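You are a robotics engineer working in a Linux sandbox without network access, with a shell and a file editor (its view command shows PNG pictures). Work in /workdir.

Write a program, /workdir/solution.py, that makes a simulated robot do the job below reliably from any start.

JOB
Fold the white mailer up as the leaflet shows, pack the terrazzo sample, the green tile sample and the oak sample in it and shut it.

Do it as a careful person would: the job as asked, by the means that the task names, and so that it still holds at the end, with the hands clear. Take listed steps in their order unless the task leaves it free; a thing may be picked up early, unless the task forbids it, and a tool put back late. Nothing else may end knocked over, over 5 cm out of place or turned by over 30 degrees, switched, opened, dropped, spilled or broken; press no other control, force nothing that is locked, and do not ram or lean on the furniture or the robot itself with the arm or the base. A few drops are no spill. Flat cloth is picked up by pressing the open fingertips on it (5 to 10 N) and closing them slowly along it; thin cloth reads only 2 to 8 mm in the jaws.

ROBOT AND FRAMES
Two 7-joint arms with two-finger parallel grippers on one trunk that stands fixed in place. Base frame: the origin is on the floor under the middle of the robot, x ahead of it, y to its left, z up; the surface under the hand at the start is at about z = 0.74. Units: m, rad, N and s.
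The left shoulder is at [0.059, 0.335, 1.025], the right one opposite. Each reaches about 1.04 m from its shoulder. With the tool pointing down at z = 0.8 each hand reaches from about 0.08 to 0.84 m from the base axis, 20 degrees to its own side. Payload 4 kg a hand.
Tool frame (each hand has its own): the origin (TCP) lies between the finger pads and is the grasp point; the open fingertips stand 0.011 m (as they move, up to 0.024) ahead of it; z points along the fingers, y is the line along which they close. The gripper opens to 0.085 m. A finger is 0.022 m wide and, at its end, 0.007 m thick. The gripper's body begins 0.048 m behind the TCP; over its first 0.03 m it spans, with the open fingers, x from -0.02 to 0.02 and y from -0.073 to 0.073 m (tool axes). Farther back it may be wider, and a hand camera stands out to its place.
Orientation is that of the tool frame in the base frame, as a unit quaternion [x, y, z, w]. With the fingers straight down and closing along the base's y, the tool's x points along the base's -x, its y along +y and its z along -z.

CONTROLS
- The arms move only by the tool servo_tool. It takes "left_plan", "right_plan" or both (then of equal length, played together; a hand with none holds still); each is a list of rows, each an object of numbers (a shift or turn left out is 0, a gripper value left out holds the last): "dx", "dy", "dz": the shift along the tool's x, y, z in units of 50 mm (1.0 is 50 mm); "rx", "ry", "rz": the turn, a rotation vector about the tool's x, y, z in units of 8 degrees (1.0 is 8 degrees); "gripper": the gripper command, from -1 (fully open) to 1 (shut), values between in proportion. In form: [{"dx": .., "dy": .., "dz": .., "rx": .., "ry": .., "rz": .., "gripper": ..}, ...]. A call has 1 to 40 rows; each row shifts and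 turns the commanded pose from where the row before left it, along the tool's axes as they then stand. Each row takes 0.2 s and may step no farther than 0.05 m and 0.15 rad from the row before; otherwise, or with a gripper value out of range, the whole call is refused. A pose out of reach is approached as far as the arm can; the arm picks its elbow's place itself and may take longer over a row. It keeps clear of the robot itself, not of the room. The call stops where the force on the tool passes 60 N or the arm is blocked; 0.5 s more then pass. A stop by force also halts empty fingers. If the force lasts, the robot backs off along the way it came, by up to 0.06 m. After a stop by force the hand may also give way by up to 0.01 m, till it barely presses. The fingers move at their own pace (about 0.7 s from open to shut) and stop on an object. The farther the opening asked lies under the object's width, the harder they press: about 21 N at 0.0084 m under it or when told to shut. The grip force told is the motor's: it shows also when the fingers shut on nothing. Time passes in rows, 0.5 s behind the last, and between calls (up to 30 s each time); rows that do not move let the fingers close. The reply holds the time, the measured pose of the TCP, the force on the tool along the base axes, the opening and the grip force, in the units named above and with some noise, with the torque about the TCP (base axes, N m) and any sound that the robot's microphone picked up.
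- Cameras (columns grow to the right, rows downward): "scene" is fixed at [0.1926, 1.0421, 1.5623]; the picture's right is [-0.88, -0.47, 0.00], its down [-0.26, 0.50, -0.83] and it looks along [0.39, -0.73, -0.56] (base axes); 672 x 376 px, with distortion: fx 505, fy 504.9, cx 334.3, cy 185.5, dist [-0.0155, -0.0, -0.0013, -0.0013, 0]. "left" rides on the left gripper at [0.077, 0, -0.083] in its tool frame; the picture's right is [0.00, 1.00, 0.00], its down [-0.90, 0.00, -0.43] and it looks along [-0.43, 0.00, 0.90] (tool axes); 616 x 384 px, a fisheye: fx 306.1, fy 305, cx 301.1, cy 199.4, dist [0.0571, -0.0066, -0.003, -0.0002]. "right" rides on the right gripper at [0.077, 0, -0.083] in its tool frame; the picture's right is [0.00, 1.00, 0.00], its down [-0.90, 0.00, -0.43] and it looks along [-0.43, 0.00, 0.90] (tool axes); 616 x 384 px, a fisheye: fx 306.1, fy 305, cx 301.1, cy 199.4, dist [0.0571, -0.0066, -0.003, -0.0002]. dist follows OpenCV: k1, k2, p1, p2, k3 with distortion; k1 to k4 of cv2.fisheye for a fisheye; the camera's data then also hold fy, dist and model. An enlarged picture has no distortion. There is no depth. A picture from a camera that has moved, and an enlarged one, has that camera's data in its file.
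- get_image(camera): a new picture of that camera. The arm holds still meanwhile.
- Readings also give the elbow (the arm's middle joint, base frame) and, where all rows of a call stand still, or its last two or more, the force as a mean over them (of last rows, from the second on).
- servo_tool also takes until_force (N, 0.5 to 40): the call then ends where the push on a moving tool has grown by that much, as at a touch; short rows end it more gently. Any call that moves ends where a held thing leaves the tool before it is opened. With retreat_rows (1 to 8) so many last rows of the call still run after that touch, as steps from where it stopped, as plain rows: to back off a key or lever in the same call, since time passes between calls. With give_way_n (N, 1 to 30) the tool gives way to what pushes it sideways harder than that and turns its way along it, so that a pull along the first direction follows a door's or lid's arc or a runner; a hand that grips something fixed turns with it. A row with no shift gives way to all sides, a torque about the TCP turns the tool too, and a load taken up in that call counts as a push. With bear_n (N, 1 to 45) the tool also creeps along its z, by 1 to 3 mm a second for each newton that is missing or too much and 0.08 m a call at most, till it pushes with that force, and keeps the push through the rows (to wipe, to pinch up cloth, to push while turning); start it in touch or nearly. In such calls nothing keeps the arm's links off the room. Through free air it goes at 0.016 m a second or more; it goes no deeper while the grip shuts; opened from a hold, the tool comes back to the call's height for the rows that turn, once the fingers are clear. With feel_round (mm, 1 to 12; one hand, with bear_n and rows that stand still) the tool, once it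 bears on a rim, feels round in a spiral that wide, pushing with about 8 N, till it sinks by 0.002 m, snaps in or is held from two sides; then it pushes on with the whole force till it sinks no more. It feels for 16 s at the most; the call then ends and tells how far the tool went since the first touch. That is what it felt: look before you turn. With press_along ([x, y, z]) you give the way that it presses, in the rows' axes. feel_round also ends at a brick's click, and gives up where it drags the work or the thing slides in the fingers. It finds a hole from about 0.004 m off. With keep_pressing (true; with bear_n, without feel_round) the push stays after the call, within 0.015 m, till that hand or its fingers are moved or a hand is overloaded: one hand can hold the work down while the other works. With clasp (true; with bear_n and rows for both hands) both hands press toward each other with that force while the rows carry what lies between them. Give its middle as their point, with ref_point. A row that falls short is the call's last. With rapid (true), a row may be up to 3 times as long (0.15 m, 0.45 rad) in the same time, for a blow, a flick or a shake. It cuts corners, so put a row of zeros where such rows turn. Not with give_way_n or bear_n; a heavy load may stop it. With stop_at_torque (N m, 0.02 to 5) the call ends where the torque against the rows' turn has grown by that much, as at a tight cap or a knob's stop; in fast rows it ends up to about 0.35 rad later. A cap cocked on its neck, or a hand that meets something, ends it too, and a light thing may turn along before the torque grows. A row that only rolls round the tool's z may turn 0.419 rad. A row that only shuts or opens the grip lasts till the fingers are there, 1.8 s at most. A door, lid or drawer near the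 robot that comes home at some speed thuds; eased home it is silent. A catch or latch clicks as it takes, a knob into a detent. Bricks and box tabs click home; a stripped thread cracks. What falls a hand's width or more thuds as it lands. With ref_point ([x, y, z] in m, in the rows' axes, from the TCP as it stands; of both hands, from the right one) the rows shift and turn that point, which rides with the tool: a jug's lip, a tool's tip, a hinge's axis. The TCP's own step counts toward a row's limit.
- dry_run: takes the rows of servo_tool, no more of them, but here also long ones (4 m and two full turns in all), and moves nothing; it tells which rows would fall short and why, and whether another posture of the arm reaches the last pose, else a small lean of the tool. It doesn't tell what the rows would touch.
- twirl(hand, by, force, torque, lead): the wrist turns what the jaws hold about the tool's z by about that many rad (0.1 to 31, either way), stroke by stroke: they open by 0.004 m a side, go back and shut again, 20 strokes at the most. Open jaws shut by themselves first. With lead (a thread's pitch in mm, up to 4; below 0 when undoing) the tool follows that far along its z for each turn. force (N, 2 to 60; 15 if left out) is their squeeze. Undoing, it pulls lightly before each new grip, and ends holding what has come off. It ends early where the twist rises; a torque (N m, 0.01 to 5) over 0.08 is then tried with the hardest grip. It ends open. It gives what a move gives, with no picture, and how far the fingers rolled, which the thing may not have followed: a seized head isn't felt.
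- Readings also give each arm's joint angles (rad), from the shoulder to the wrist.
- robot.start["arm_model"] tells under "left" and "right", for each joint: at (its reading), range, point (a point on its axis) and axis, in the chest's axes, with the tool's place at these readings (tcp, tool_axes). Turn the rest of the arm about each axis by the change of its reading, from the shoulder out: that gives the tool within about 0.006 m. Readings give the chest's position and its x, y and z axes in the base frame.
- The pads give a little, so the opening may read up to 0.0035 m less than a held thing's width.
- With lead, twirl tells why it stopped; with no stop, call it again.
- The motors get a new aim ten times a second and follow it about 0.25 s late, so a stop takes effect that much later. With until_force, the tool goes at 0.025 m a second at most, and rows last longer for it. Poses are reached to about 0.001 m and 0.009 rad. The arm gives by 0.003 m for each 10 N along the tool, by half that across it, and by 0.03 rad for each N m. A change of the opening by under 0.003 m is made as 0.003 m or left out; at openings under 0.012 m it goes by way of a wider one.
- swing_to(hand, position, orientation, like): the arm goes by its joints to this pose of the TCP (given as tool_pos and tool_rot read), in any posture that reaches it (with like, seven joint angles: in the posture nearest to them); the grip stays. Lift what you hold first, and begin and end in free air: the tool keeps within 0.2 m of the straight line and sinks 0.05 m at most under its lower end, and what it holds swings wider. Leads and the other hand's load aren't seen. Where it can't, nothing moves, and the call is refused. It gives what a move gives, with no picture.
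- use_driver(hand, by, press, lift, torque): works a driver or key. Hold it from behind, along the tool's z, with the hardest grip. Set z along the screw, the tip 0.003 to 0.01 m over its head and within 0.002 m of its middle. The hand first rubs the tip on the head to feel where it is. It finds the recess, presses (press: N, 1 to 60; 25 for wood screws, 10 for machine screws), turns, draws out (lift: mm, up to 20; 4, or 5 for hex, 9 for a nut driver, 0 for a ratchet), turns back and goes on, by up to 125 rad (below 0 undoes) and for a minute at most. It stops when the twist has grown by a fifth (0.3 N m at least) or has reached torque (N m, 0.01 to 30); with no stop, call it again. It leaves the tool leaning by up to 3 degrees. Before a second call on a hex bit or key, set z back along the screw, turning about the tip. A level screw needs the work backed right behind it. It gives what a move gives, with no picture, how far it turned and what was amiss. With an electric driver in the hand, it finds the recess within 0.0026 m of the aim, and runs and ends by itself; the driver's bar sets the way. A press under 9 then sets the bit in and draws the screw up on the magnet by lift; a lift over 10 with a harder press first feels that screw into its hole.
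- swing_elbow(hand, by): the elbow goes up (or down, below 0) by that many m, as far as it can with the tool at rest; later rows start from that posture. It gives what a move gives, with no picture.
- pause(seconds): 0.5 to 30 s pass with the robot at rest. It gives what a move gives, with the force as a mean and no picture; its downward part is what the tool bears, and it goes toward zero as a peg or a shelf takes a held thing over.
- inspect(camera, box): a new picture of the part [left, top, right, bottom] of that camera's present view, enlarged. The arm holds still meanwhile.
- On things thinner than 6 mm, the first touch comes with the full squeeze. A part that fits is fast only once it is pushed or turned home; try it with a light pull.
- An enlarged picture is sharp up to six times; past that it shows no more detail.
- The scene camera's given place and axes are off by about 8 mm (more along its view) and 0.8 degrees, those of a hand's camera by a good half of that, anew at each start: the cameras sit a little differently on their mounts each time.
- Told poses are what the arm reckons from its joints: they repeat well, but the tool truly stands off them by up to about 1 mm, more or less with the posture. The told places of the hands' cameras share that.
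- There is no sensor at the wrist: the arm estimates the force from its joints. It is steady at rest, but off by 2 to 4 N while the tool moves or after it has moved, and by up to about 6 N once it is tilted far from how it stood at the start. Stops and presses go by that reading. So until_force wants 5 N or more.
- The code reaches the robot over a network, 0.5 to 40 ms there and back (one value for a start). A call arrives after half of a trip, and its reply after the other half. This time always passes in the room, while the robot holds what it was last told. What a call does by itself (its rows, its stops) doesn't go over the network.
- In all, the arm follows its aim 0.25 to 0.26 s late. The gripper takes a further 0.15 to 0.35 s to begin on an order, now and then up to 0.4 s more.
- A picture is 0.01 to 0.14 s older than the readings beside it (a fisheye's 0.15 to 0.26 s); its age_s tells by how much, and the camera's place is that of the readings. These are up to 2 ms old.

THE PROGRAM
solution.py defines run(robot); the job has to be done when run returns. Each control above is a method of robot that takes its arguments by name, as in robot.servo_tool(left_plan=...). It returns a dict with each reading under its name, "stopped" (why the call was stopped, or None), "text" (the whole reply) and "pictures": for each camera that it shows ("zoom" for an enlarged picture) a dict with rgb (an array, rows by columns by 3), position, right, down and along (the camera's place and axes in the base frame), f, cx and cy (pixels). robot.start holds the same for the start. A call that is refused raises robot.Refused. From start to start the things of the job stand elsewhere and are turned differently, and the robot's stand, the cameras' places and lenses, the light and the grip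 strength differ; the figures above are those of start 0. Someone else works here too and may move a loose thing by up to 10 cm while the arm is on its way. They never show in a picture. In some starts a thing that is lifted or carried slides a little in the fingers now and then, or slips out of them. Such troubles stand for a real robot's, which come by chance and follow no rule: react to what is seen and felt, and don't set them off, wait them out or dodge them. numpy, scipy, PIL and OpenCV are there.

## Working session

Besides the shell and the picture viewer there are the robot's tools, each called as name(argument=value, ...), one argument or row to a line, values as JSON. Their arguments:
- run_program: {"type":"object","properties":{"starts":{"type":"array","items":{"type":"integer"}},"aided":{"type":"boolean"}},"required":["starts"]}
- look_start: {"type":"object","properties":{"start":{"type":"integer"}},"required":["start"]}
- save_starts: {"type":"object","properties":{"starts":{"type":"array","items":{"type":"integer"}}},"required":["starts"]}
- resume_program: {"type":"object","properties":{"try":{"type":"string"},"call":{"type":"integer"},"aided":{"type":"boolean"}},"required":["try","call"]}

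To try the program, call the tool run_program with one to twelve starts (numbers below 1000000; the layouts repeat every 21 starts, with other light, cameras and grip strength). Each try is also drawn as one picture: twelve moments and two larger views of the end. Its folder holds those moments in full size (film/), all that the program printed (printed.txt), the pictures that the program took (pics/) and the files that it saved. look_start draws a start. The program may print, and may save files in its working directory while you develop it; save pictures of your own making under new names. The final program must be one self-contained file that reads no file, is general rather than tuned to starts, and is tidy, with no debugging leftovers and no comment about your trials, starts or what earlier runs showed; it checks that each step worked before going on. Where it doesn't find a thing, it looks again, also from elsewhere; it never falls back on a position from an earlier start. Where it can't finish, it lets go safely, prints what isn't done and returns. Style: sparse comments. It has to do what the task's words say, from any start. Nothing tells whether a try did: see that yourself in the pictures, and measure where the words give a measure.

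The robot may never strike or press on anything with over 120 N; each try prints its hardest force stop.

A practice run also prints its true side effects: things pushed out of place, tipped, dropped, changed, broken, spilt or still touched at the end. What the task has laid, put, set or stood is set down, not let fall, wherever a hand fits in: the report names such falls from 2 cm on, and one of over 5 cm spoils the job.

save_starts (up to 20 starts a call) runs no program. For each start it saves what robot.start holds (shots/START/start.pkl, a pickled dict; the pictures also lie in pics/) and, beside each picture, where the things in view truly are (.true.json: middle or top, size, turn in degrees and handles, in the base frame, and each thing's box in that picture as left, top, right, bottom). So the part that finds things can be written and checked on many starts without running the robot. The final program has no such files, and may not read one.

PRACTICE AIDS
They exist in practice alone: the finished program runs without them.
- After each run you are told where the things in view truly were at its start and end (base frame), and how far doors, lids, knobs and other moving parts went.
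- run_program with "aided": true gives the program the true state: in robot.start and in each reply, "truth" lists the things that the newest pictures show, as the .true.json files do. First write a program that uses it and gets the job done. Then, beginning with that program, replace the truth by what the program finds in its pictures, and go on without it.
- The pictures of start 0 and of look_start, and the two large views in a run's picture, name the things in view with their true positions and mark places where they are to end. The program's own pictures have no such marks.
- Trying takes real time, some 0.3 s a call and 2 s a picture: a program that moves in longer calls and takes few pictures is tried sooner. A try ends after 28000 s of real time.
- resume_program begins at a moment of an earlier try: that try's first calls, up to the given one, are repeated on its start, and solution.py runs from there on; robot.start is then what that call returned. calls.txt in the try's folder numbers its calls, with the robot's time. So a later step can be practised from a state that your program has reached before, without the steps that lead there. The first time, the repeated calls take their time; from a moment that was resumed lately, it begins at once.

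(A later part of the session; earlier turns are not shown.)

```bash
cd /workdir; cat src/a_core.py src/b_rig.py
```

```text
"""Folds a roll-end mailer, packs three samples in it and shuts it.

Lengths are in mm, angles in degrees. The mailer's frame has its origin on the table under the middle of the
base, X along the base and Y toward the lid. side = +1 is the right hand and the mailer's +X end.
"""
import re
from contextlib import contextmanager, suppress

import cv2
import numpy as np
from scipy import ndimage
from scipy.spatial.transform import Rotation

EX, EY, EZ = np.eye(3)
HAND = {1: 'right', -1: 'left'}


class Trouble(Exception):
    pass


def vec(*v):
    return np.array(v, float)


def unit(v):
    return np.asarray(v, float) / np.linalg.norm(v)


def sin(a):
    return np.sin(np.radians(a))


def cos(a):
    return np.cos(np.radians(a))


def wrap(a, period=360):
    return (a + period / 2) % period - period / 2


def turn(axis, angle):
    return Rotation.from_rotvec(unit(axis) * np.radians(angle)).as_matrix()


def axes(z, x):
    z = unit(z)
    x = unit(np.asarray(x, float) - z * np.dot(x, z))
    return np.column_stack([x, np.cross(z, x), z])


def reach(opening):
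    """How far the fingertips stand ahead of the TCP."""
    return 24 + 57.2 * (np.sqrt(1 - ((opening / 2 - 5.5) / 57.2) ** 2) - 0.9954)


class Pose:
    """A pose of the TCP with the opening of the fingers."""

    def __init__(self, p, R, opening):
        self.p, self.R, self.opening = np.asarray(p, float), R, opening

    def shifted(self, *d):
        return Pose(self.p + vec(*d), self.R, self.opening)

    def backed(self, distance):
        return self.shifted(*(-distance * self.R[:, 2]))

    def opened(self, opening):
        return Pose(self.p, self.R, opening)

    def mirrored(self, side):
        if side > 0:
            return self
        return Pose(self.p * (-1, 1, 1), np.diag([-1, 1, 1]) @ self.R @ np.diag([1, -1, 1]), self.opening)

    def tip(self):
        return self.p + self.R[:, 2] * reach(self.opening)


def tip_at(point, R, opening=0, finger=0):
    """The pose that puts the middle of the fingertips (or the inner edge of finger +-1) at a point."""
    return Pose(np.asarray(point, float) - R @ vec(0, finger * opening / 2, reach(opening)), R, opening)


class Place:
    """A frame that lies on the table."""

    def __init__(self, x, y, yaw, z):
        self.x, self.y, self.yaw, self.z = x, y, wrap(yaw), z
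        self.o, self.R = vec(x, y, z), turn(EZ, yaw)

    def world(self, points):
        return np.asarray(points, float) @ self.R.T + self.o

    def local(self, points):
        return (np.asarray(points, float) - self.o) @ self.R

    def moved(self, x, y):
        return Place(*self.world((x, y, 0))[:2], self.yaw, self.z)

    def toward(self, other, shares):
        change = vec(other.x - self.x, other.y - self.y, wrap(other.yaw - self.yaw))
        return Place(*(vec(self.x, self.y, self.yaw) + shares * change), self.z)

    def distance(self, other):
        return np.linalg.norm(self.o - other.o)

    def near(self, other, distance, angle, period=360):
        return self.distance(other) < distance and abs(wrap(self.yaw - other.yaw, period)) < angle

    def __call__(self, pose):
        return Pose(self.world(pose.p), self.R @ pose.R, pose.opening)


# ---------------------------------------------------------------- the blank

CARD = 3.0
WALL_Y, SIDE_X, WALL_H = 51.6, 93.3, 68.7


def both_sides(half):
    return half + [(-x, y) for x, y in half[::-1]]


def make_panels():
    """name: (parent, a point of the crease, the way from the crease into the panel, outline), all laid flat."""
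    ear = [(90, 53.7), (133.5, 54), (137.5, 58), (137.5, 102), (112, 116.5), (90, 118)]
    wing = [(82, 123), (91, 124), (100, 127), (112, 134), (123, 143), (133, 154), (141.5, 165), (141.5, 192.5),
            (82, 213)]
    tuck = [(77.5, 220.1), (77.5, 260.5), (75.8, 269), (71, 276), (64, 280.8), (55.5, 282.5)]
    panels = {
        'base': (None, None, None, both_sides([(93.3, -51.6), (93.3, 51.6)])),
        'front': ('base', (0, -51.6), (0, -1), both_sides([(90, -120.3), (90, -51.6)])),
        'back': ('base', (0, 51.6), (0, 1), both_sides([(90, 51.6), (90, 120.3)])),
        'lid': ('back', (0, 120.3), (0, 1), both_sides([(82, 120.3), (82, 220.1)])),
        'tuck': ('lid', (0, 220.1), (0, 1), both_sides(tuck)),
    }
    for s in (1, -1):
        for name, parent, x, outline in (
                ('front ear', 'front', 90, [(x, -y) for x, y in ear]),
                ('back ear', 'back', 90, ear),
                ('wing', 'lid', 82, wing),
                ('outer', 'base', 93.3, [(93.3, -52), (162.3, -52), (162.3, 52), (93.3, 52)]),
                ('top', ('outer', s), 162.3, [(162.3, -48.3), (169.1, -48), (169.1, 48), (162.3, 48.3)]),
                ('inner', ('top', s), 169.1, [(169.1, -48), (236.5, -45), (236.5, 45), (169.1, 48)])):
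            panels[name, s] = (parent, (s * x, 0), (s, 0), [(s * u, v) for u, v in outline])
    return panels


PANELS = make_panels()


def lineage(name):
    return [name] + lineage(PANELS[name][0]) if name else []


def fold(angles):
    """The rotation and shift that take each flat panel to its folded place."""
    frames = {'base': (np.eye(3), np.zeros(3))}
    for name, (parent, crease, way, _) in PANELS.items():
        if parent:
            R, t = frames[parent]
            angle = angles.get(name, 0)
            if angle:
                Q, c = turn((way[1], -way[0], 0), angle), vec(*crease, CARD / 2)
                R, t = R @ Q, t + R @ (c - Q @ c)
            frames[name] = R, t
    return frames


def on_panel(name, angles, x, y, z=0.0):
    """Where a point of the flat blank goes; z = 0 is the outer face."""
    R, t = fold(angles)[name]
    return R @ vec(x, y, z) + t


def riding(pose, name, angles):
    """Where a pose that is fixed to a panel of the flat blank goes."""
    R, t = fold(angles)[name]
    return Pose(R @ pose.p + t, R @ pose.R, pose.opening)


def sweep(start, end, step):
    return np.linspace(start, end, max(2, int(np.ceil(abs(end - start) / step)) + 1))

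# ---------------------------------------------------------------- the robot

POSTURE = (-12, 28, -50, 81, 18, 88, 150)


def split(R, side):
    """Lean (a rotation vector) and camera bearing of a tool, the bearing within the wrist's range."""
    axis = np.cross(-EZ, R[:, 2])
    lean = axis * np.arctan2(np.linalg.norm(axis), -R[2, 2]) / max(np.linalg.norm(axis), 1e-9)
    x = Rotation.from_rotvec(-lean).apply(R[:, 0])
    return np.r_[lean, np.radians((np.degrees(np.arctan2(side * x[1], -x[0])) + 50) % 360 - 50)]


def join(parts, side):
    return Rotation.from_rotvec(parts[:3]).as_matrix() @ axes(-EZ, (-np.cos(parts[3]), side * np.sin(parts[3]), 0))


class Rig:
    """Keeps the commanded poses, since the robot's rows are steps from them."""

    def __init__(self, robot):
        self.robot, self.state = robot, robot.start
        self.aim = {side: self.pose(side) for side in HAND}
        self.clicks = 0

    def call(self, name, **arguments):
        reply = getattr(self.robot, name)(**arguments)
        self.clicks += len(re.findall(r'heard:.*click', reply['text']))
        if 'left_tool_pos' in reply:
            self.state = reply
        return reply

    def read(self, side, name):
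        return np.array(self.state[f'{HAND[side]}_{name}'], float)

    def pose(self, side):
        return Pose(1000 * self.read(side, 'tool_pos'), Rotation.from_quat(self.read(side, 'tool_rot')).as_matrix(),
                    1000 * float(self.read(side, 'opening')))

    def force(self, side):
        return self.read(side, 'wrist_force')

    def settle(self, *sides):
        """Takes the measured pose as the commanded one, as the steps drift. Only for hands that touch nothing."""
        for side in sides:
            self.aim[side] = self.pose(side).opened(self.aim[side].opening)

    def steps(self, side, path, pace):
        poses, last = [], self.aim[side]
        for goal in path:
            a, b = split(last.R, side), split(goal.R, side)
            swing = np.degrees(np.linalg.norm(b[:3] - a[:3]))
            size = max(np.linalg.norm(goal.p - last.p) / pace, swing / 7)
            n = max(1, int(np.ceil(max(size, np.degrees(abs(b[3] - a[3])) / 8))))
            while True:
                part = [Pose(last.p + (goal.p - last.p) * t, join(a + (b - a) * t, side), goal.opening)
                        for t in np.arange(1, n + 1) / n]
                turns = [Rotation.from_matrix(u.R.T @ v.R).magnitude() for u, v in zip([last] + part, part)]
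                if max(turns) < 0.147:
                    break
                n += 1
            poses += part
            last = goal
        return poses

    def rows(self, side, poses):
        rows = []
        for goal in poses:
            last, self.aim[side] = self.aim[side], goal
            step = np.r_[last.R.T @ (goal.p - last.p) / 50,
                         Rotation.from_matrix(last.R.T @ goal.R).as_rotvec(degrees=True) / 8,
                         np.clip(1 - goal.opening / 42.5, -1, 1)]
            rows.append(dict(zip(('dx', 'dy', 'dz', 'rx', 'ry', 'rz', 'gripper'), map(float, step))))
        return rows

    def move(self, paths, pace=35, carrying=False, **options):
        """Takes each hand through its poses at pace mm a row."""
        poses = {side: self.steps(side, path, pace) for side, path in paths.items()}
        while any(poses.values()):
            n = max(map(len, poses.values()))
            poses = {side: path + [(path or [self.aim[side]])[-1]] * (n - len(path)) for side, path in poses.items()}
            plans = {HAND[side] + '_plan': self.rows(side, path[:40]) for side, path in poses.items()}
            reply = self.call('servo_tool', **plans, **options)
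            if not reply['stopped'] and 'out of reach' not in reply['text']:
                poses = {side: path[40:] for side, path in poses.items()}
                continue
            wanted = dict(self.aim)
            self.settle(*(HAND if reply['stopped'] else poses))
            # Card that slides off half open fingers also counts as a lost load.
            if carrying or 'left the tool' not in str(reply['stopped']):
                raise Trouble(f"a move was cut short ({reply['stopped'] or 'out of reach'})")
            row = min(int(re.findall(r'row (\d+)', reply['stopped'] + ' row 40')[0]), 40, n)
            poses = {side: self.steps(side, poses[side][row - 1:] if side in poses else [wanted[side]], 45)
                     for side in HAND}

    def go(self, side, *path, **options):
        self.move({side: path}, **options)

    def approach(self, goals, slack=4, **options):
        """Goes gently to the poses. A touch ends the move, and is a trouble if it comes more than slack too soon."""
        self.settle(*goals)
        try:
            self.move({side: [pose] for side, pose in goals.items()}, pace=5, until_force=12, **options)
        except Trouble:
            if any(np.linalg.norm(self.pose(side).p - pose.p) > slack for side, pose in goals.items()):
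                raise

    def holds(self, side, least):
        """Whether something keeps the fingers that much farther apart than they were told to be."""
        return self.pose(side).opening > self.aim[side].opening + least

    def bears(self, side):
        """Whether something keeps a hand that presses down above its aim."""
        return self.pose(side).p[2] > self.aim[side].p[2] + 4

    def swing(self, side, pose):
        """Goes to a pose in the posture that leaves the wrist its whole range."""
        with suppress(self.robot.Refused):
            self.call('swing_to', hand=HAND[side], position=list(pose.p / 1000), like=list(np.radians(POSTURE)),
                      orientation=list(Rotation.from_matrix(pose.R).as_quat()))
        self.settle(side)

    def wrist_flipped(self, side):
        return self.read(side, 'joint angles')[5] < 0

    def pause(self, seconds):
        self.call('pause', seconds=seconds)

    def picture(self, camera):
        return self.call('get_image', camera=camera)['pictures'][camera]
```

```bash
cd /workdir; cat src/c_eyes.py src/d_plan.py
```

```text
# ---------------------------------------------------------------- seeing

TABLE_Z = 740.0
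SAMPLES = {'terrazzo': (100, 52, 16), 'green tile': (105, 50, 16), 'oak': (110, 52, 16)}
BLOOM = .55  # pixels by which bright card seems to swell
RIDGE = 1.2
CELL = 4.0
GRID = np.stack(np.meshgrid(np.arange(240, 1060, CELL), np.arange(-680, 680, CELL), indexing='ij'), -1)


def raster(polygons, corner=GRID[0, 0], shape=GRID.shape[:2]):
    mask = np.zeros(shape, np.uint8)
    for polygon in polygons:
        cells = (np.asarray(polygon)[:, :2] - corner) / CELL
        cv2.fillPoly(mask, [np.round(16 * cells[:, ::-1]).astype(np.int32)], 1, shift=4)
    return mask


def lifted(outline, z=0.0):
    outline = np.asarray(outline, float)
    return np.concatenate([outline, np.full(outline.shape[:-1] + (1,), z)], -1)


def oblong(length, width, z=0.0):
    return lifted(both_sides([(length / 2, -width / 2), (length / 2, width / 2)]), z)


BLANK = [lifted(panel[3]) for panel in PANELS.values()]


class View:
    """A picture of a hand's camera. mount corrects the camera's told place and axes."""

    def __init__(self, picture, side, mount):
        self.side, self.mount = side, mount
        self.rgb = picture['rgb'].astype(np.float32)
        self.origin = 1000 * np.array(picture['position'])
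        self.R = np.column_stack([picture[name] for name in ('right', 'down', 'along')])
        self.centre, self.focal = vec(picture['cx'], picture['cy']), vec(picture['f'], picture['fy'])
        self.lens = np.r_[np.array(picture['dist'])[::-1], 1]
        bright = cv2.blur(self.rgb.max(2), (3, 3))
        bright /= np.median(bright[:240])
        dim = cv2.connectedComponents(cv2.morphologyEx(np.uint8(bright < .36), cv2.MORPH_OPEN, np.ones((7, 7))))[1]
        black = cv2.morphologyEx(np.uint8(bright < .17), cv2.MORPH_OPEN, np.ones((7, 7)))
        grippers = black | (np.isin(dim, dim[-1]) & (dim > 0))
        self.clear = np.float32(cv2.dilate(grippers, np.ones((23, 23))) == 0)

    def balance(self, white):
        """level is high on card, lit or shaded, and low on the brown of the table and of cut edges."""
        self.white = white
        self.level = np.float32(2.5 * self.rgb[..., 2] / white[2] - 1.5 * self.rgb[..., 0] / white[0])

    def eye(self):
        return self.origin + self.R @ self.mount[:3]

    def project(self, points, mount=None):
        mount = self.mount if mount is None else mount
        local = ((points - self.origin) @ self.R - mount[:3]) @ Rotation.from_rotvec(mount[3:], degrees=True).as_matrix()
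        radius = np.maximum(np.hypot(local[..., 0], local[..., 1]), 1e-9)
        angle = np.minimum(np.arctan2(radius, local[..., 2]), 1.4)
        return self.centre + self.focal * local[..., :2] * (angle * np.polyval(self.lens, angle ** 2) / radius)[..., None]

    @staticmethod
    def read(image, pixels):
        return cv2.remap(image, np.float32(pixels), None, cv2.INTER_LINEAR, borderMode=cv2.BORDER_CONSTANT)

    def colour(self, pixels):
        return np.log((self.read(self.rgb, pixels) + 1) / self.white)

    def covered(self, polygons):
        mask = np.zeros(self.rgb.shape[:2], np.uint8)
        for polygon in polygons:
            outline = np.linspace(polygon, np.roll(polygon, -1, 0), 4, endpoint=False, axis=1).reshape(-1, 3)
            cv2.fillPoly(mask, [np.round(self.project(outline)).astype(np.int32)], 1)
        return np.float32(cv2.dilate(mask, np.ones((3, 3))))

    def from_above(self, height):
        """The colours of a level plane on GRID, and where they are seen."""
        pixels = self.project(lifted(GRID, TABLE_Z + height))
        return self.read(self.rgb, pixels), self.read(self.clear, pixels) > .99


def search(evidence, polygons, yaws, rim):
    """Finds the place where the evidence is high in the polygons and low round them."""
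    size = int(max(np.linalg.norm(polygon, axis=1).max() for polygon in polygons) / CELL) + rim + 2
    padded = np.pad(np.float32(evidence), size)
    best = -np.inf, None
    for yaw in yaws:
        inside = raster([polygon @ turn(EZ, yaw).T for polygon in polygons], -size * CELL, (2 * size + 1,) * 2)
        around = cv2.dilate(inside, np.ones((2 * rim + 1,) * 2)) - inside
        score = cv2.matchTemplate(padded, np.float32(inside / inside.sum() - around / around.sum()) / 2, cv2.TM_CCORR)
        cell = np.unravel_index(score.argmax(), score.shape)
        if score[cell] > best[0]:
            best = score[cell], Place(*GRID[cell], yaw, TABLE_Z)
    return best


def blend(maps):
    return sum(value * weight for value, weight in maps) / np.maximum(sum(weight * 1. for _, weight in maps), .01)


def make_edges():
    """Points along the outlines of both faces: panel, point, way out of it, normal, crease (the base for a cut)."""
    rows = []
    flat = [np.float32(panel[3]) for panel in PANELS.values()]
    for index, outline in enumerate(flat):
        for a, b in zip(outline, np.roll(outline, -1, 0)):
            out = unit((b[1] - a[1], a[0] - b[0]))
            out *= np.sign(out @ (a - outline.mean(0)))
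            count = int(np.linalg.norm(b - a) / 6)
            for t in (np.arange(count) + .5) / max(count, 1):
                p = a + t * (b - a)
                notch_or_tab = abs(p[0]) < 14 and p[1] < -120 or abs(p[1]) < 14 and abs(p[0]) > 236
                beyond = tuple(map(float, p + .6 * out))
                crease = max([max(index, other) for other, shape in enumerate(flat)
                              if cv2.pointPolygonTest(shape, beyond, False) >= 0], default=0)
                if not notch_or_tab:
                    rows += [(index, (*p, z), (*out, 0), (0, 0, face), crease) for z, face in ((0, -1), (CARD, 1))]
    return [np.array(column) for column in zip(*rows)]


EDGE_PANEL, EDGE_POINT, EDGE_OUT, EDGE_NORMAL, EDGE_CREASE = make_edges()


class Shape:
    """The mailer at a place, with its creases at some angles."""

    def __init__(self, place, angles):
        self.place, self.angles = place, angles
        frames = fold(angles).values()
        self.R = np.array([place.R @ R for R, _ in frames])
        self.t = np.array([place.world(t) for _, t in frames])
        self.ridge = np.clip(-EDGE_NORMAL[:, 2] * vec(*[angles.get(name, 0) for name in PANELS])[EDGE_CREASE], 0, 90)
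        self.points = self.turned(EDGE_POINT + RIDGE * sin(self.ridge)[:, None] * EDGE_OUT) + self.t[EDGE_PANEL]

    def turned(self, vectors):
        return np.einsum('nij,nj->ni', self.R[EDGE_PANEL], vectors)

    def latched(self, side):
        return self.angles.get(('top', side), 0) > 80

    def hidden(self):
        inside = ['tuck', ('wing', 1), ('wing', -1)] if self.angles.get('lid', 0) > 80 else []
        return inside + [(ear, side) for side in HAND if self.latched(side) for ear in ('front ear', 'back ear')]

    def polygons(self):
        return [(panel + (0, 0, CARD / 2)) @ R.T + t for panel, R, t in zip(BLANK, self.R, self.t)]

    def depth(self, eye, targets, own):
        """How far behind each target its ray meets another panel than its own."""
        nearest = np.full(len(targets), np.inf)
        for index, (panel, R, t) in enumerate(zip(BLANK, self.R, self.t)):
            start, ray = (eye - t) @ R, (targets - eye) @ R
            share = (CARD / 2 - start[2]) / (ray[:, 2] + 1e-9)
            offset = (start + share[:, None] * ray)[:, None] - panel
            side = np.roll(panel, -1, 0) - panel
            area = side[:, 0] * offset[..., 1] - side[:, 1] * offset[..., 0]
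            inside = ((area >= 0).all(1) | (area <= 0).all(1)) & (share > 0) & (own != index)
            nearest = np.minimum(nearest, np.where(inside, share, np.inf))
        return (nearest - 1) * np.linalg.norm(targets - eye, axis=1)

    def edges(self, view, unknown=()):
        """The outline points where the level drops in a view: their numbers, pixels, and the way of the drop."""
        eye, normal, out = view.eye(), self.turned(EDGE_NORMAL), self.turned(EDGE_OUT)
        sight = eye - self.points
        sight /= np.linalg.norm(sight, axis=1, keepdims=True)
        face, cut = (normal * sight).sum(1) > .2, (EDGE_CREASE == 0) & ((out * sight).sum(1) > .4)
        lit = (self.ridge > 50) & (normal[:, 2] > .8)
        pixels = view.project(self.points)
        known = np.array([not set(lineage(name)) & {*unknown, *self.hidden()} for name in PANELS])[EDGE_PANEL]
        which = np.flatnonzero((face | cut) & known & (view.read(view.clear, pixels[None])[0] > .99))
        points, pixels, out, normal, own = (column[which] for column in (self.points, pixels, out, normal, EDGE_PANEL))
        face, cut = face[which, None], cut[which, None]
        along = view.project(points + np.cross(normal, out)) - pixels
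        step = along[:, ::-1] * (1, -1) / np.linalg.norm(along, axis=1, keepdims=True)
        step *= np.sign((step * (view.project(points + np.where(cut, -normal, out)) - pixels)).sum(1, keepdims=True))
        card_beside = self.depth(eye, points + np.where(face, 5 * out, 2 * normal), own) < 1e6
        free = ((self.depth(eye, points - np.where(cut, .5, 3) * out, own) > 0)
                & np.where(face[:, 0], cut[:, 0] | lit[which] | ~card_beside, card_beside))
        return which[free], pixels[free], step[free]

    def support(self, views, unknown=()):
        """By how much the pictures speak for this shape rather than against it."""
        drops = [steps_across(view, pixels, step, 1.5)[1].max(1)
                 for view in views for _, pixels, step in [self.edges(view, unknown)] if len(pixels)]
        return sum((np.clip(drop / .25, 0, 1) - .45).sum() for drop in drops)

    def bent(self, angles):
        return Shape(self.place, {**self.angles, **angles})


def steps_across(view, pixels, step, window):
    """How much darker it gets at each offset along step; the offsets are half a pixel apart."""
    offsets = np.arange(-window - 1.5, window + 1.6, .5)
    line = pixels[:, None] + (offsets[:, None] + BLOOM) * step[:, None]
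    along = step[:, None, ::-1] * (1, -1)
    level = sum(view.read(view.level, line + k * along) for k in (-1.5, -.5, .5, 1.5)) / 4
    return offsets[3:-3], (level[:, :-6] + level[:, 1:-5] + level[:, 2:-4] - level[:, 4:-2] - level[:, 5:-1] - level[:, 6:]) / 3


def fit(views, shape, spreads, windows, calibrate=False, unknown=()):
    """Moves the mailer's outline onto the edges in the pictures. spreads tells how unsure each angle is."""
    names = list(spreads)
    mounts = {view.side: view.mount for view in views} if calibrate else {}
    x = np.r_[shape.place.x, shape.place.y, shape.place.yaw, [shape.angles.get(name, 0) for name in names]]
    count = len(x)
    prior = np.r_[x, np.zeros(6 * len(mounts))]
    spread = np.r_[15, 15, 5, [spreads[name] for name in names], [5, 5, 5, .6, .6, .6] * len(mounts)]
    x = np.concatenate([x, *mounts.values()])

    def shape_of(x):
        return Shape(Place(*x[:3], shape.place.z), {**shape.angles, **dict(zip(names, x[3:]))})

    for window in windows:
        now = shape_of(x)
        nudged = [shape_of(x + .1 * e).points for e in np.eye(len(x))[:count]]
        slopes, misses, weights = [], [], []
        for view in views:
            which, pixels, step = now.edges(view, unknown)
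            if not len(which):
                continue
            offsets, drop = steps_across(view, pixels, step, window)
            peak = np.clip((drop * np.exp(-.5 * (offsets / window) ** 2)).argmax(1), 1, len(offsets) - 2)
            a, b, c = (drop[np.arange(len(peak)), peak + k] for k in (-1, 0, 1))
            misses.append(offsets[peak] + np.clip(.25 * (c - a) / np.maximum(2 * b - a - c, 1e-6), -.5, .5))
            weights.append(np.clip(b / .25, 0, 1) ** 2)
            moved = [view.project(points[which]) for points in nudged]
            for side in mounts:
                moved += [view.project(now.points[which], view.mount + .1 * e * (side == view.side)) for e in np.eye(6)]
            slopes.append(((np.array(moved) - pixels) * step).sum(2).T / .1)
        if not slopes:
            return shape, 0
        slopes, misses, weights = map(np.concatenate, (slopes, misses, weights))
        change = np.zeros(len(x))
        for scale in np.geomspace(window, max(window / 6, .5), 5):
            w = weights / (1 + ((misses - slopes @ change) / scale) ** 2) / (3 * scale) ** 2
            normal = slopes.T @ (slopes * w[:, None]) + np.diag(spread ** -2.)
            change = np.linalg.solve(normal, slopes.T @ (w * misses) + (prior - x) / spread ** 2)
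        x = x + change
        for mount, value in zip(mounts.values(), x[count:].reshape(-1, 6)):
            mount[:] = value
    return shape_of(x), np.mean(weights * (abs(misses) < 1.2))


def locate(views, shape, unknown):
    """Searches a wide area for a mailer of this shape."""
    moves = np.stack(np.meshgrid(*[np.arange(-130, 131, 10)] * 2, 0), -1).reshape(-1, 1, 3)
    probes = []
    for view in views:
        which = shape.edges(view, unknown)[0]
        which = which[shape.depth(view.eye(), (shape.points + 12 * shape.turned(EDGE_OUT))[which], EDGE_PANEL[which]) > 1e6][::3]
        rims = [shape.place.local((shape.points + k * shape.turned(EDGE_OUT))[which]) for k in (-8, 8)]
        probes += [(view, cv2.blur(view.level, (5, 5)), rims)] * (len(which) > 0)
    best = 0, shape.place
    for yaw in shape.place.yaw + np.arange(-48, 49, 4):
        place, score = Place(shape.place.x, shape.place.y, yaw, TABLE_Z), np.zeros(len(moves))
        for view, level, rims in probes:
            inner, outer = (view.project(place.world(points) + moves) for points in rims)
            score += (np.clip(view.read(level, inner) - view.read(level, outer), -.3, .3) * view.read(view.clear, outer)).sum(1)
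        if score.max() > best[0]:
            best = score.max(), Place(*(place.o + moves[score.argmax(), 0])[:2], yaw, TABLE_Z)
    return Shape(best[1], shape.angles)


def follow(views, shape, ranges, trusting=False):
    """Finds the mailer again. ranges holds the least and the greatest angle of the creases that may have changed.

    They are sought in turn; those still to come are left out or, if trusting, taken as expected.
    """
    expected, unknown = shape.angles, set() if trusting else set(ranges)
    shape, _ = fit(views, shape, {}, (14, 14, 10, 6, 4, 3), unknown=ranges)
    for _ in range(2):
        for name, (low, high) in ranges.items():
            unknown.discard(name)
            shape = max((shape.bent({name: angle}) for angle in sweep(low, high, 2.5)),
                        key=lambda other: other.support(views, unknown) - min(abs(other.angles[name] - expected[name]) / 10, 3))
        spreads = {name: 4 if abs(angle) > 8 else 1 for name, angle in shape.angles.items()}
        for side in filter(shape.latched, HAND):
            spreads = {name: spread for name, spread in spreads.items() if name[1] != side or name[0] == 'wing'}
            spreads.update(front=1, back=1)
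        shape, match = fit(views, shape, spreads, (6, 4, 2))
    return shape, match


def find(views, guess, ranges):
    fits = [follow(views, guess, ranges)]
    if fits[0][1] < .55:
        fits += follow(views, guess, ranges, True), follow(views, locate(views, guess, ranges), ranges, True)
        print('   find', *['%.2f %.0f' % (m, s.support(views)) for s, m in fits])  #dev
    return max(fits, key=lambda found: found[0].support(views))


def table_edge(views):
    """Where the brown of the table begins, or None."""
    rise = []
    for view in views:
        rgb, seen = view.from_above(0)
        colour = np.log((rgb + 1) / view.white)
        seen &= (colour[..., 2] < -.25) & (abs(GRID[..., 1]) < 480)
        brown = colour[..., 0] - colour[..., 2]
        rise.append([np.median((brown[i:i + 5].mean(0) - brown[i - 5:i].mean(0))[columns]) if columns.sum() > 20 else 0
                     for i in range(5, 80) for columns in [seen[i - 5:i + 5].all(0)]])
    rise = np.max(rise, 0)
    return GRID[5 + rise.argmax(), 0, 0] - CELL / 2 if rise.max() > .06 else None


def likeness(name, colour):
    """From -1 to 1 for each face of a sample: how much colours, as logarithms of their share of white, are its."""
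    red, green, blue = np.moveaxis(colour, -1, 0)
    clay = np.minimum((red - blue - .45) * 8, (red - 2 * green + blue - .02) * 20)
    return np.clip({'terrazzo': [(green + .25) * 10],
                    'green tile': [(green - red - .05) * 14, clay],
                    'oak': [np.minimum((1.5 * red - blue - .2) * 10, (red + .6) * 8)]}[name], -1, 1)


class Eyes:
    def __init__(self, rig):
        self.rig = rig
        self.mounts = {side: np.zeros(6) for side in HAND}
        self.white = {}

    def views(self, sides=HAND):
        self.rig.pause(.5)
        views = [View(self.rig.picture(HAND[side]), side, self.mounts[side]) for side in sides]
        for view in views:
            if view.side not in self.white:
                rgb, seen = view.from_above(CARD)
                near = rgb[seen & (abs(GRID[..., 0] - 620) < 230) & (abs(GRID[..., 1]) < 380)]
                self.white[view.side] = np.median(near[near[:, 2] >= np.percentile(near[:, 2], 88)], 0)
            view.balance(self.white[view.side])
        return views

    @staticmethod
    def blank(views, calibrate=False):
        evidence = blend([(np.clip((rgb[..., 2] / view.white[2] - .8) * 10, -1, 1), seen)
                          for view in views for rgb, seen in [view.from_above(CARD)]])
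        score, place = search(evidence, BLANK, range(0, 360, 3), 5)
        if score > .6:
            shape, match = fit(views, Shape(place, {}), {}, (12, 8, 4, 3, 2), calibrate)
            return shape if match > .3 else None

    @staticmethod
    def sample(name, views, others):
        """The place of a sample on the table, or None. What the polygons of other things cover is left out."""
        maps = []
        for view in views:
            pixels = view.project(lifted(GRID, TABLE_Z + SAMPLES[name][2]))
            covered = view.read(view.covered(others), pixels) > .5
            maps.append((np.where(covered, -1, likeness(name, view.colour(pixels))),
                         np.where(covered, .1, 1) * (view.read(view.clear, pixels) > .99)))
        outline = [oblong(*SAMPLES[name][:2])]
        for evidence in blend(maps):
            _, place = search(evidence, outline, range(0, 180, 9), 3)
            score, place = search(evidence, outline, place.yaw + np.arange(-6, 7, 1.5), 3)
            print('   sample', name, round(float(score), 2), place.x, place.y, place.yaw)  #dev
            if score > .62:
                return place

# ---------------------------------------------------------------- making room

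MIDDLE = 40  # the blank turns in the least room about this Y
WORK_ROOM = [oblong(620, 230), oblong(320, 420) + (0, 80, 0)]
UPRIGHT_REACH = 700
HULL = np.array([(x, y, z) for xs, ys, z in (((-11, 11), (-54, -40, 40, 54), 16), ((-20, 20), range(-72, 73, 18), -48),
                                             (range(-56, 101, 17), (-17, 0, 17), -86), ((40, 60, 80), (-45, 45), -135))
                 for x in xs for y in ys])


def side_of(point):
    return 1 if point[1] < 0 else -1


def from_shoulder(points, side):
    return np.asarray(points)[..., :2] - vec(59, -335 * side)


def rim(name, place):
    corners = place.world(oblong(*SAMPLES[name][:2]))
    return np.concatenate([np.linspace(a, b, 8, endpoint=False) for a, b in zip(corners, np.roll(corners, -1, 0))])


class Room:
    """Tells how far points are from some polygons."""

    def __init__(self, polygons):
        self.field = CELL * ndimage.distance_transform_edt(raster(polygons) == 0)

    def __call__(self, points):
        cells = np.round((points[..., :2] - GRID[0, 0]) / CELL).astype(int)
        return self.field[tuple(np.moveaxis(np.clip(cells, 0, np.array(self.field.shape) - 1), -1, 0))]


def plan_slide(mailer, goal, samples):
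    """Strokes that slide the mailer to the goal, the room they take and the samples in their way."""
    here, outline = Room(mailer.polygons()), [mailer.place.local(panel) for panel in mailer.polygons()]
    start, goal = mailer.place.moved(0, MIDDLE), goal.moved(0, MIDDLE)
    angle = wrap(goal.yaw - start.yaw)
    stops = [start, goal]
    if abs(angle) > 62:
        stops[1:] = [Place(goal.x, goal.y, start.yaw + a, goal.z) for a in sweep(0, angle, 60)]
        if start.distance(goal) < 25:
            del stops[1]
    plans = []
    for lags in ((1, 1, 1), (1, 4, 4), (4, 1, 4), (1, 1, 4), (4, 1, 1)):
        strokes = [[a.toward(b, t ** vec(*lags)).moved(0, -MIDDLE) for t in np.linspace(0, 1, 17)]
                   for a, b in zip(stops, stops[1:])]
        swept = [place.world(panel) for stroke in strokes for place in stroke for panel in outline]
        room = Room(swept)
        plans.append((strokes, swept, [name for name, place in samples.items() for points in [rim(name, place)]
                                       if (room(points) < np.minimum(here(points) - 5, 12)).any()]))
    return min(plans, key=lambda plan: len(plan[2]))


def clearance(pose, mailer):
    """How close an upright hand comes to the mailer on its way down to a pose."""
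    hull = pose.p + HULL @ pose.R.T
    gaps = np.linalg.norm(hull[:, None, :2] - mailer.points[:, :2], axis=2)
    return gaps[mailer.points[:, 2] > hull[:, None, 2] - 10].min(initial=60)


def grip_on(name, place, mailer):
    """The hand's pose on the top of a sample, clear of the mailer and with its camera clear of its forearm."""
    def merit(pose):
        bearing = np.degrees(split(pose.R, side_of(place.o))[3])
        return clearance(pose, mailer) - 1000 * (not -40 < bearing < 300) - 20 * (not 5 < bearing < 290) - bearing / 50

    return max((place(tip_at((0, 0, 6), axes(-EZ, end * EX), SAMPLES[name][1])) for end in (1, -1)), key=merit)


def lies_well(name, samples, mailer):
    """Whether a sample is out of the way of the folding and can be picked up."""
    place = samples[name]
    points = rim(name, place)
    if all(map(mailer.latched, HAND)):
        free = clearance(grip_on(name, place, mailer), mailer) > 12
    else:
        free = Room([mailer.place.world(part) for part in WORK_ROOM])(points).min() > 0
    return (free and all(Room([rim(other, at)])(points).min() > 26 for other, at in samples.items() if other != name)
            and np.linalg.norm(from_shoulder(place.o, side_of(place.o))) < UPRIGHT_REACH)


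def drag_options(name, samples, mailer, obstacles, swept, edge):
    """Costs and places of straight drags to where a sample lies well, or at least out of swept."""
    place, side = samples[name], side_of(samples[name].o)
    points = rim(name, place)
    others = [rim(other, at) for other, at in samples.items() if other != name]
    goals = GRID[::3, ::3].reshape(-1, 2)
    goals = goals[(goals[:, 0] > edge + 75) & (goals[:, 0] < max(edge + 340, place.x))
                  & (side * goals[:, 1] < 0) & (abs(goals[:, 1]) < max(440, abs(place.y)))]
    shifts = lifted(goals - place.o[:2])
    there = points + shifts[:, None]

    def lack(polygons, margin):
        return np.maximum(margin - Room(polygons)(there).min(1), 0)

    unfit = (lack([mailer.world(part) for part in WORK_ROOM], 18) + lack(others, 45)
             + np.maximum(np.linalg.norm(from_shoulder(goals, side), axis=1) - UPRIGHT_REACH + 20, 0))
    if swept:
        unfit = lack(swept, 28) + lack(others, 20) + 3 * (unfit > 0)
    room = Room(obstacles + others)
    way = points + shifts[:, None, None] * np.linspace(0, 1, 16)[:, None, None]
    rub = np.maximum(np.minimum(room(points), 10) - room(way), 0).mean(2).sum(1)
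    costs = 100 + np.linalg.norm(shifts, axis=1) + 60 * (rub + unfit)
    options = []
    for _ in range(8):
        best = costs.argmin()
        options.append((costs[best], Place(*goals[best], place.yaw, place.z)))
        costs[np.linalg.norm(goals - goals[best], axis=1) < 60] = np.inf
    return options


def plan_drag(names, samples, *surroundings):
    """The next drag toward getting the named samples placed; it may move another one out of their way."""
    plans = []
    for name in samples:
        for cost, goal in drag_options(name, samples, *surroundings):
            rest = [drag_options(other, {**samples, name: goal}, *surroundings)[0][0] for other in names if other != name]
            plans.append((1.05 * cost + sum(rest), name, goal))
    return min(plans, key=lambda plan: plan[0])[1:]
```

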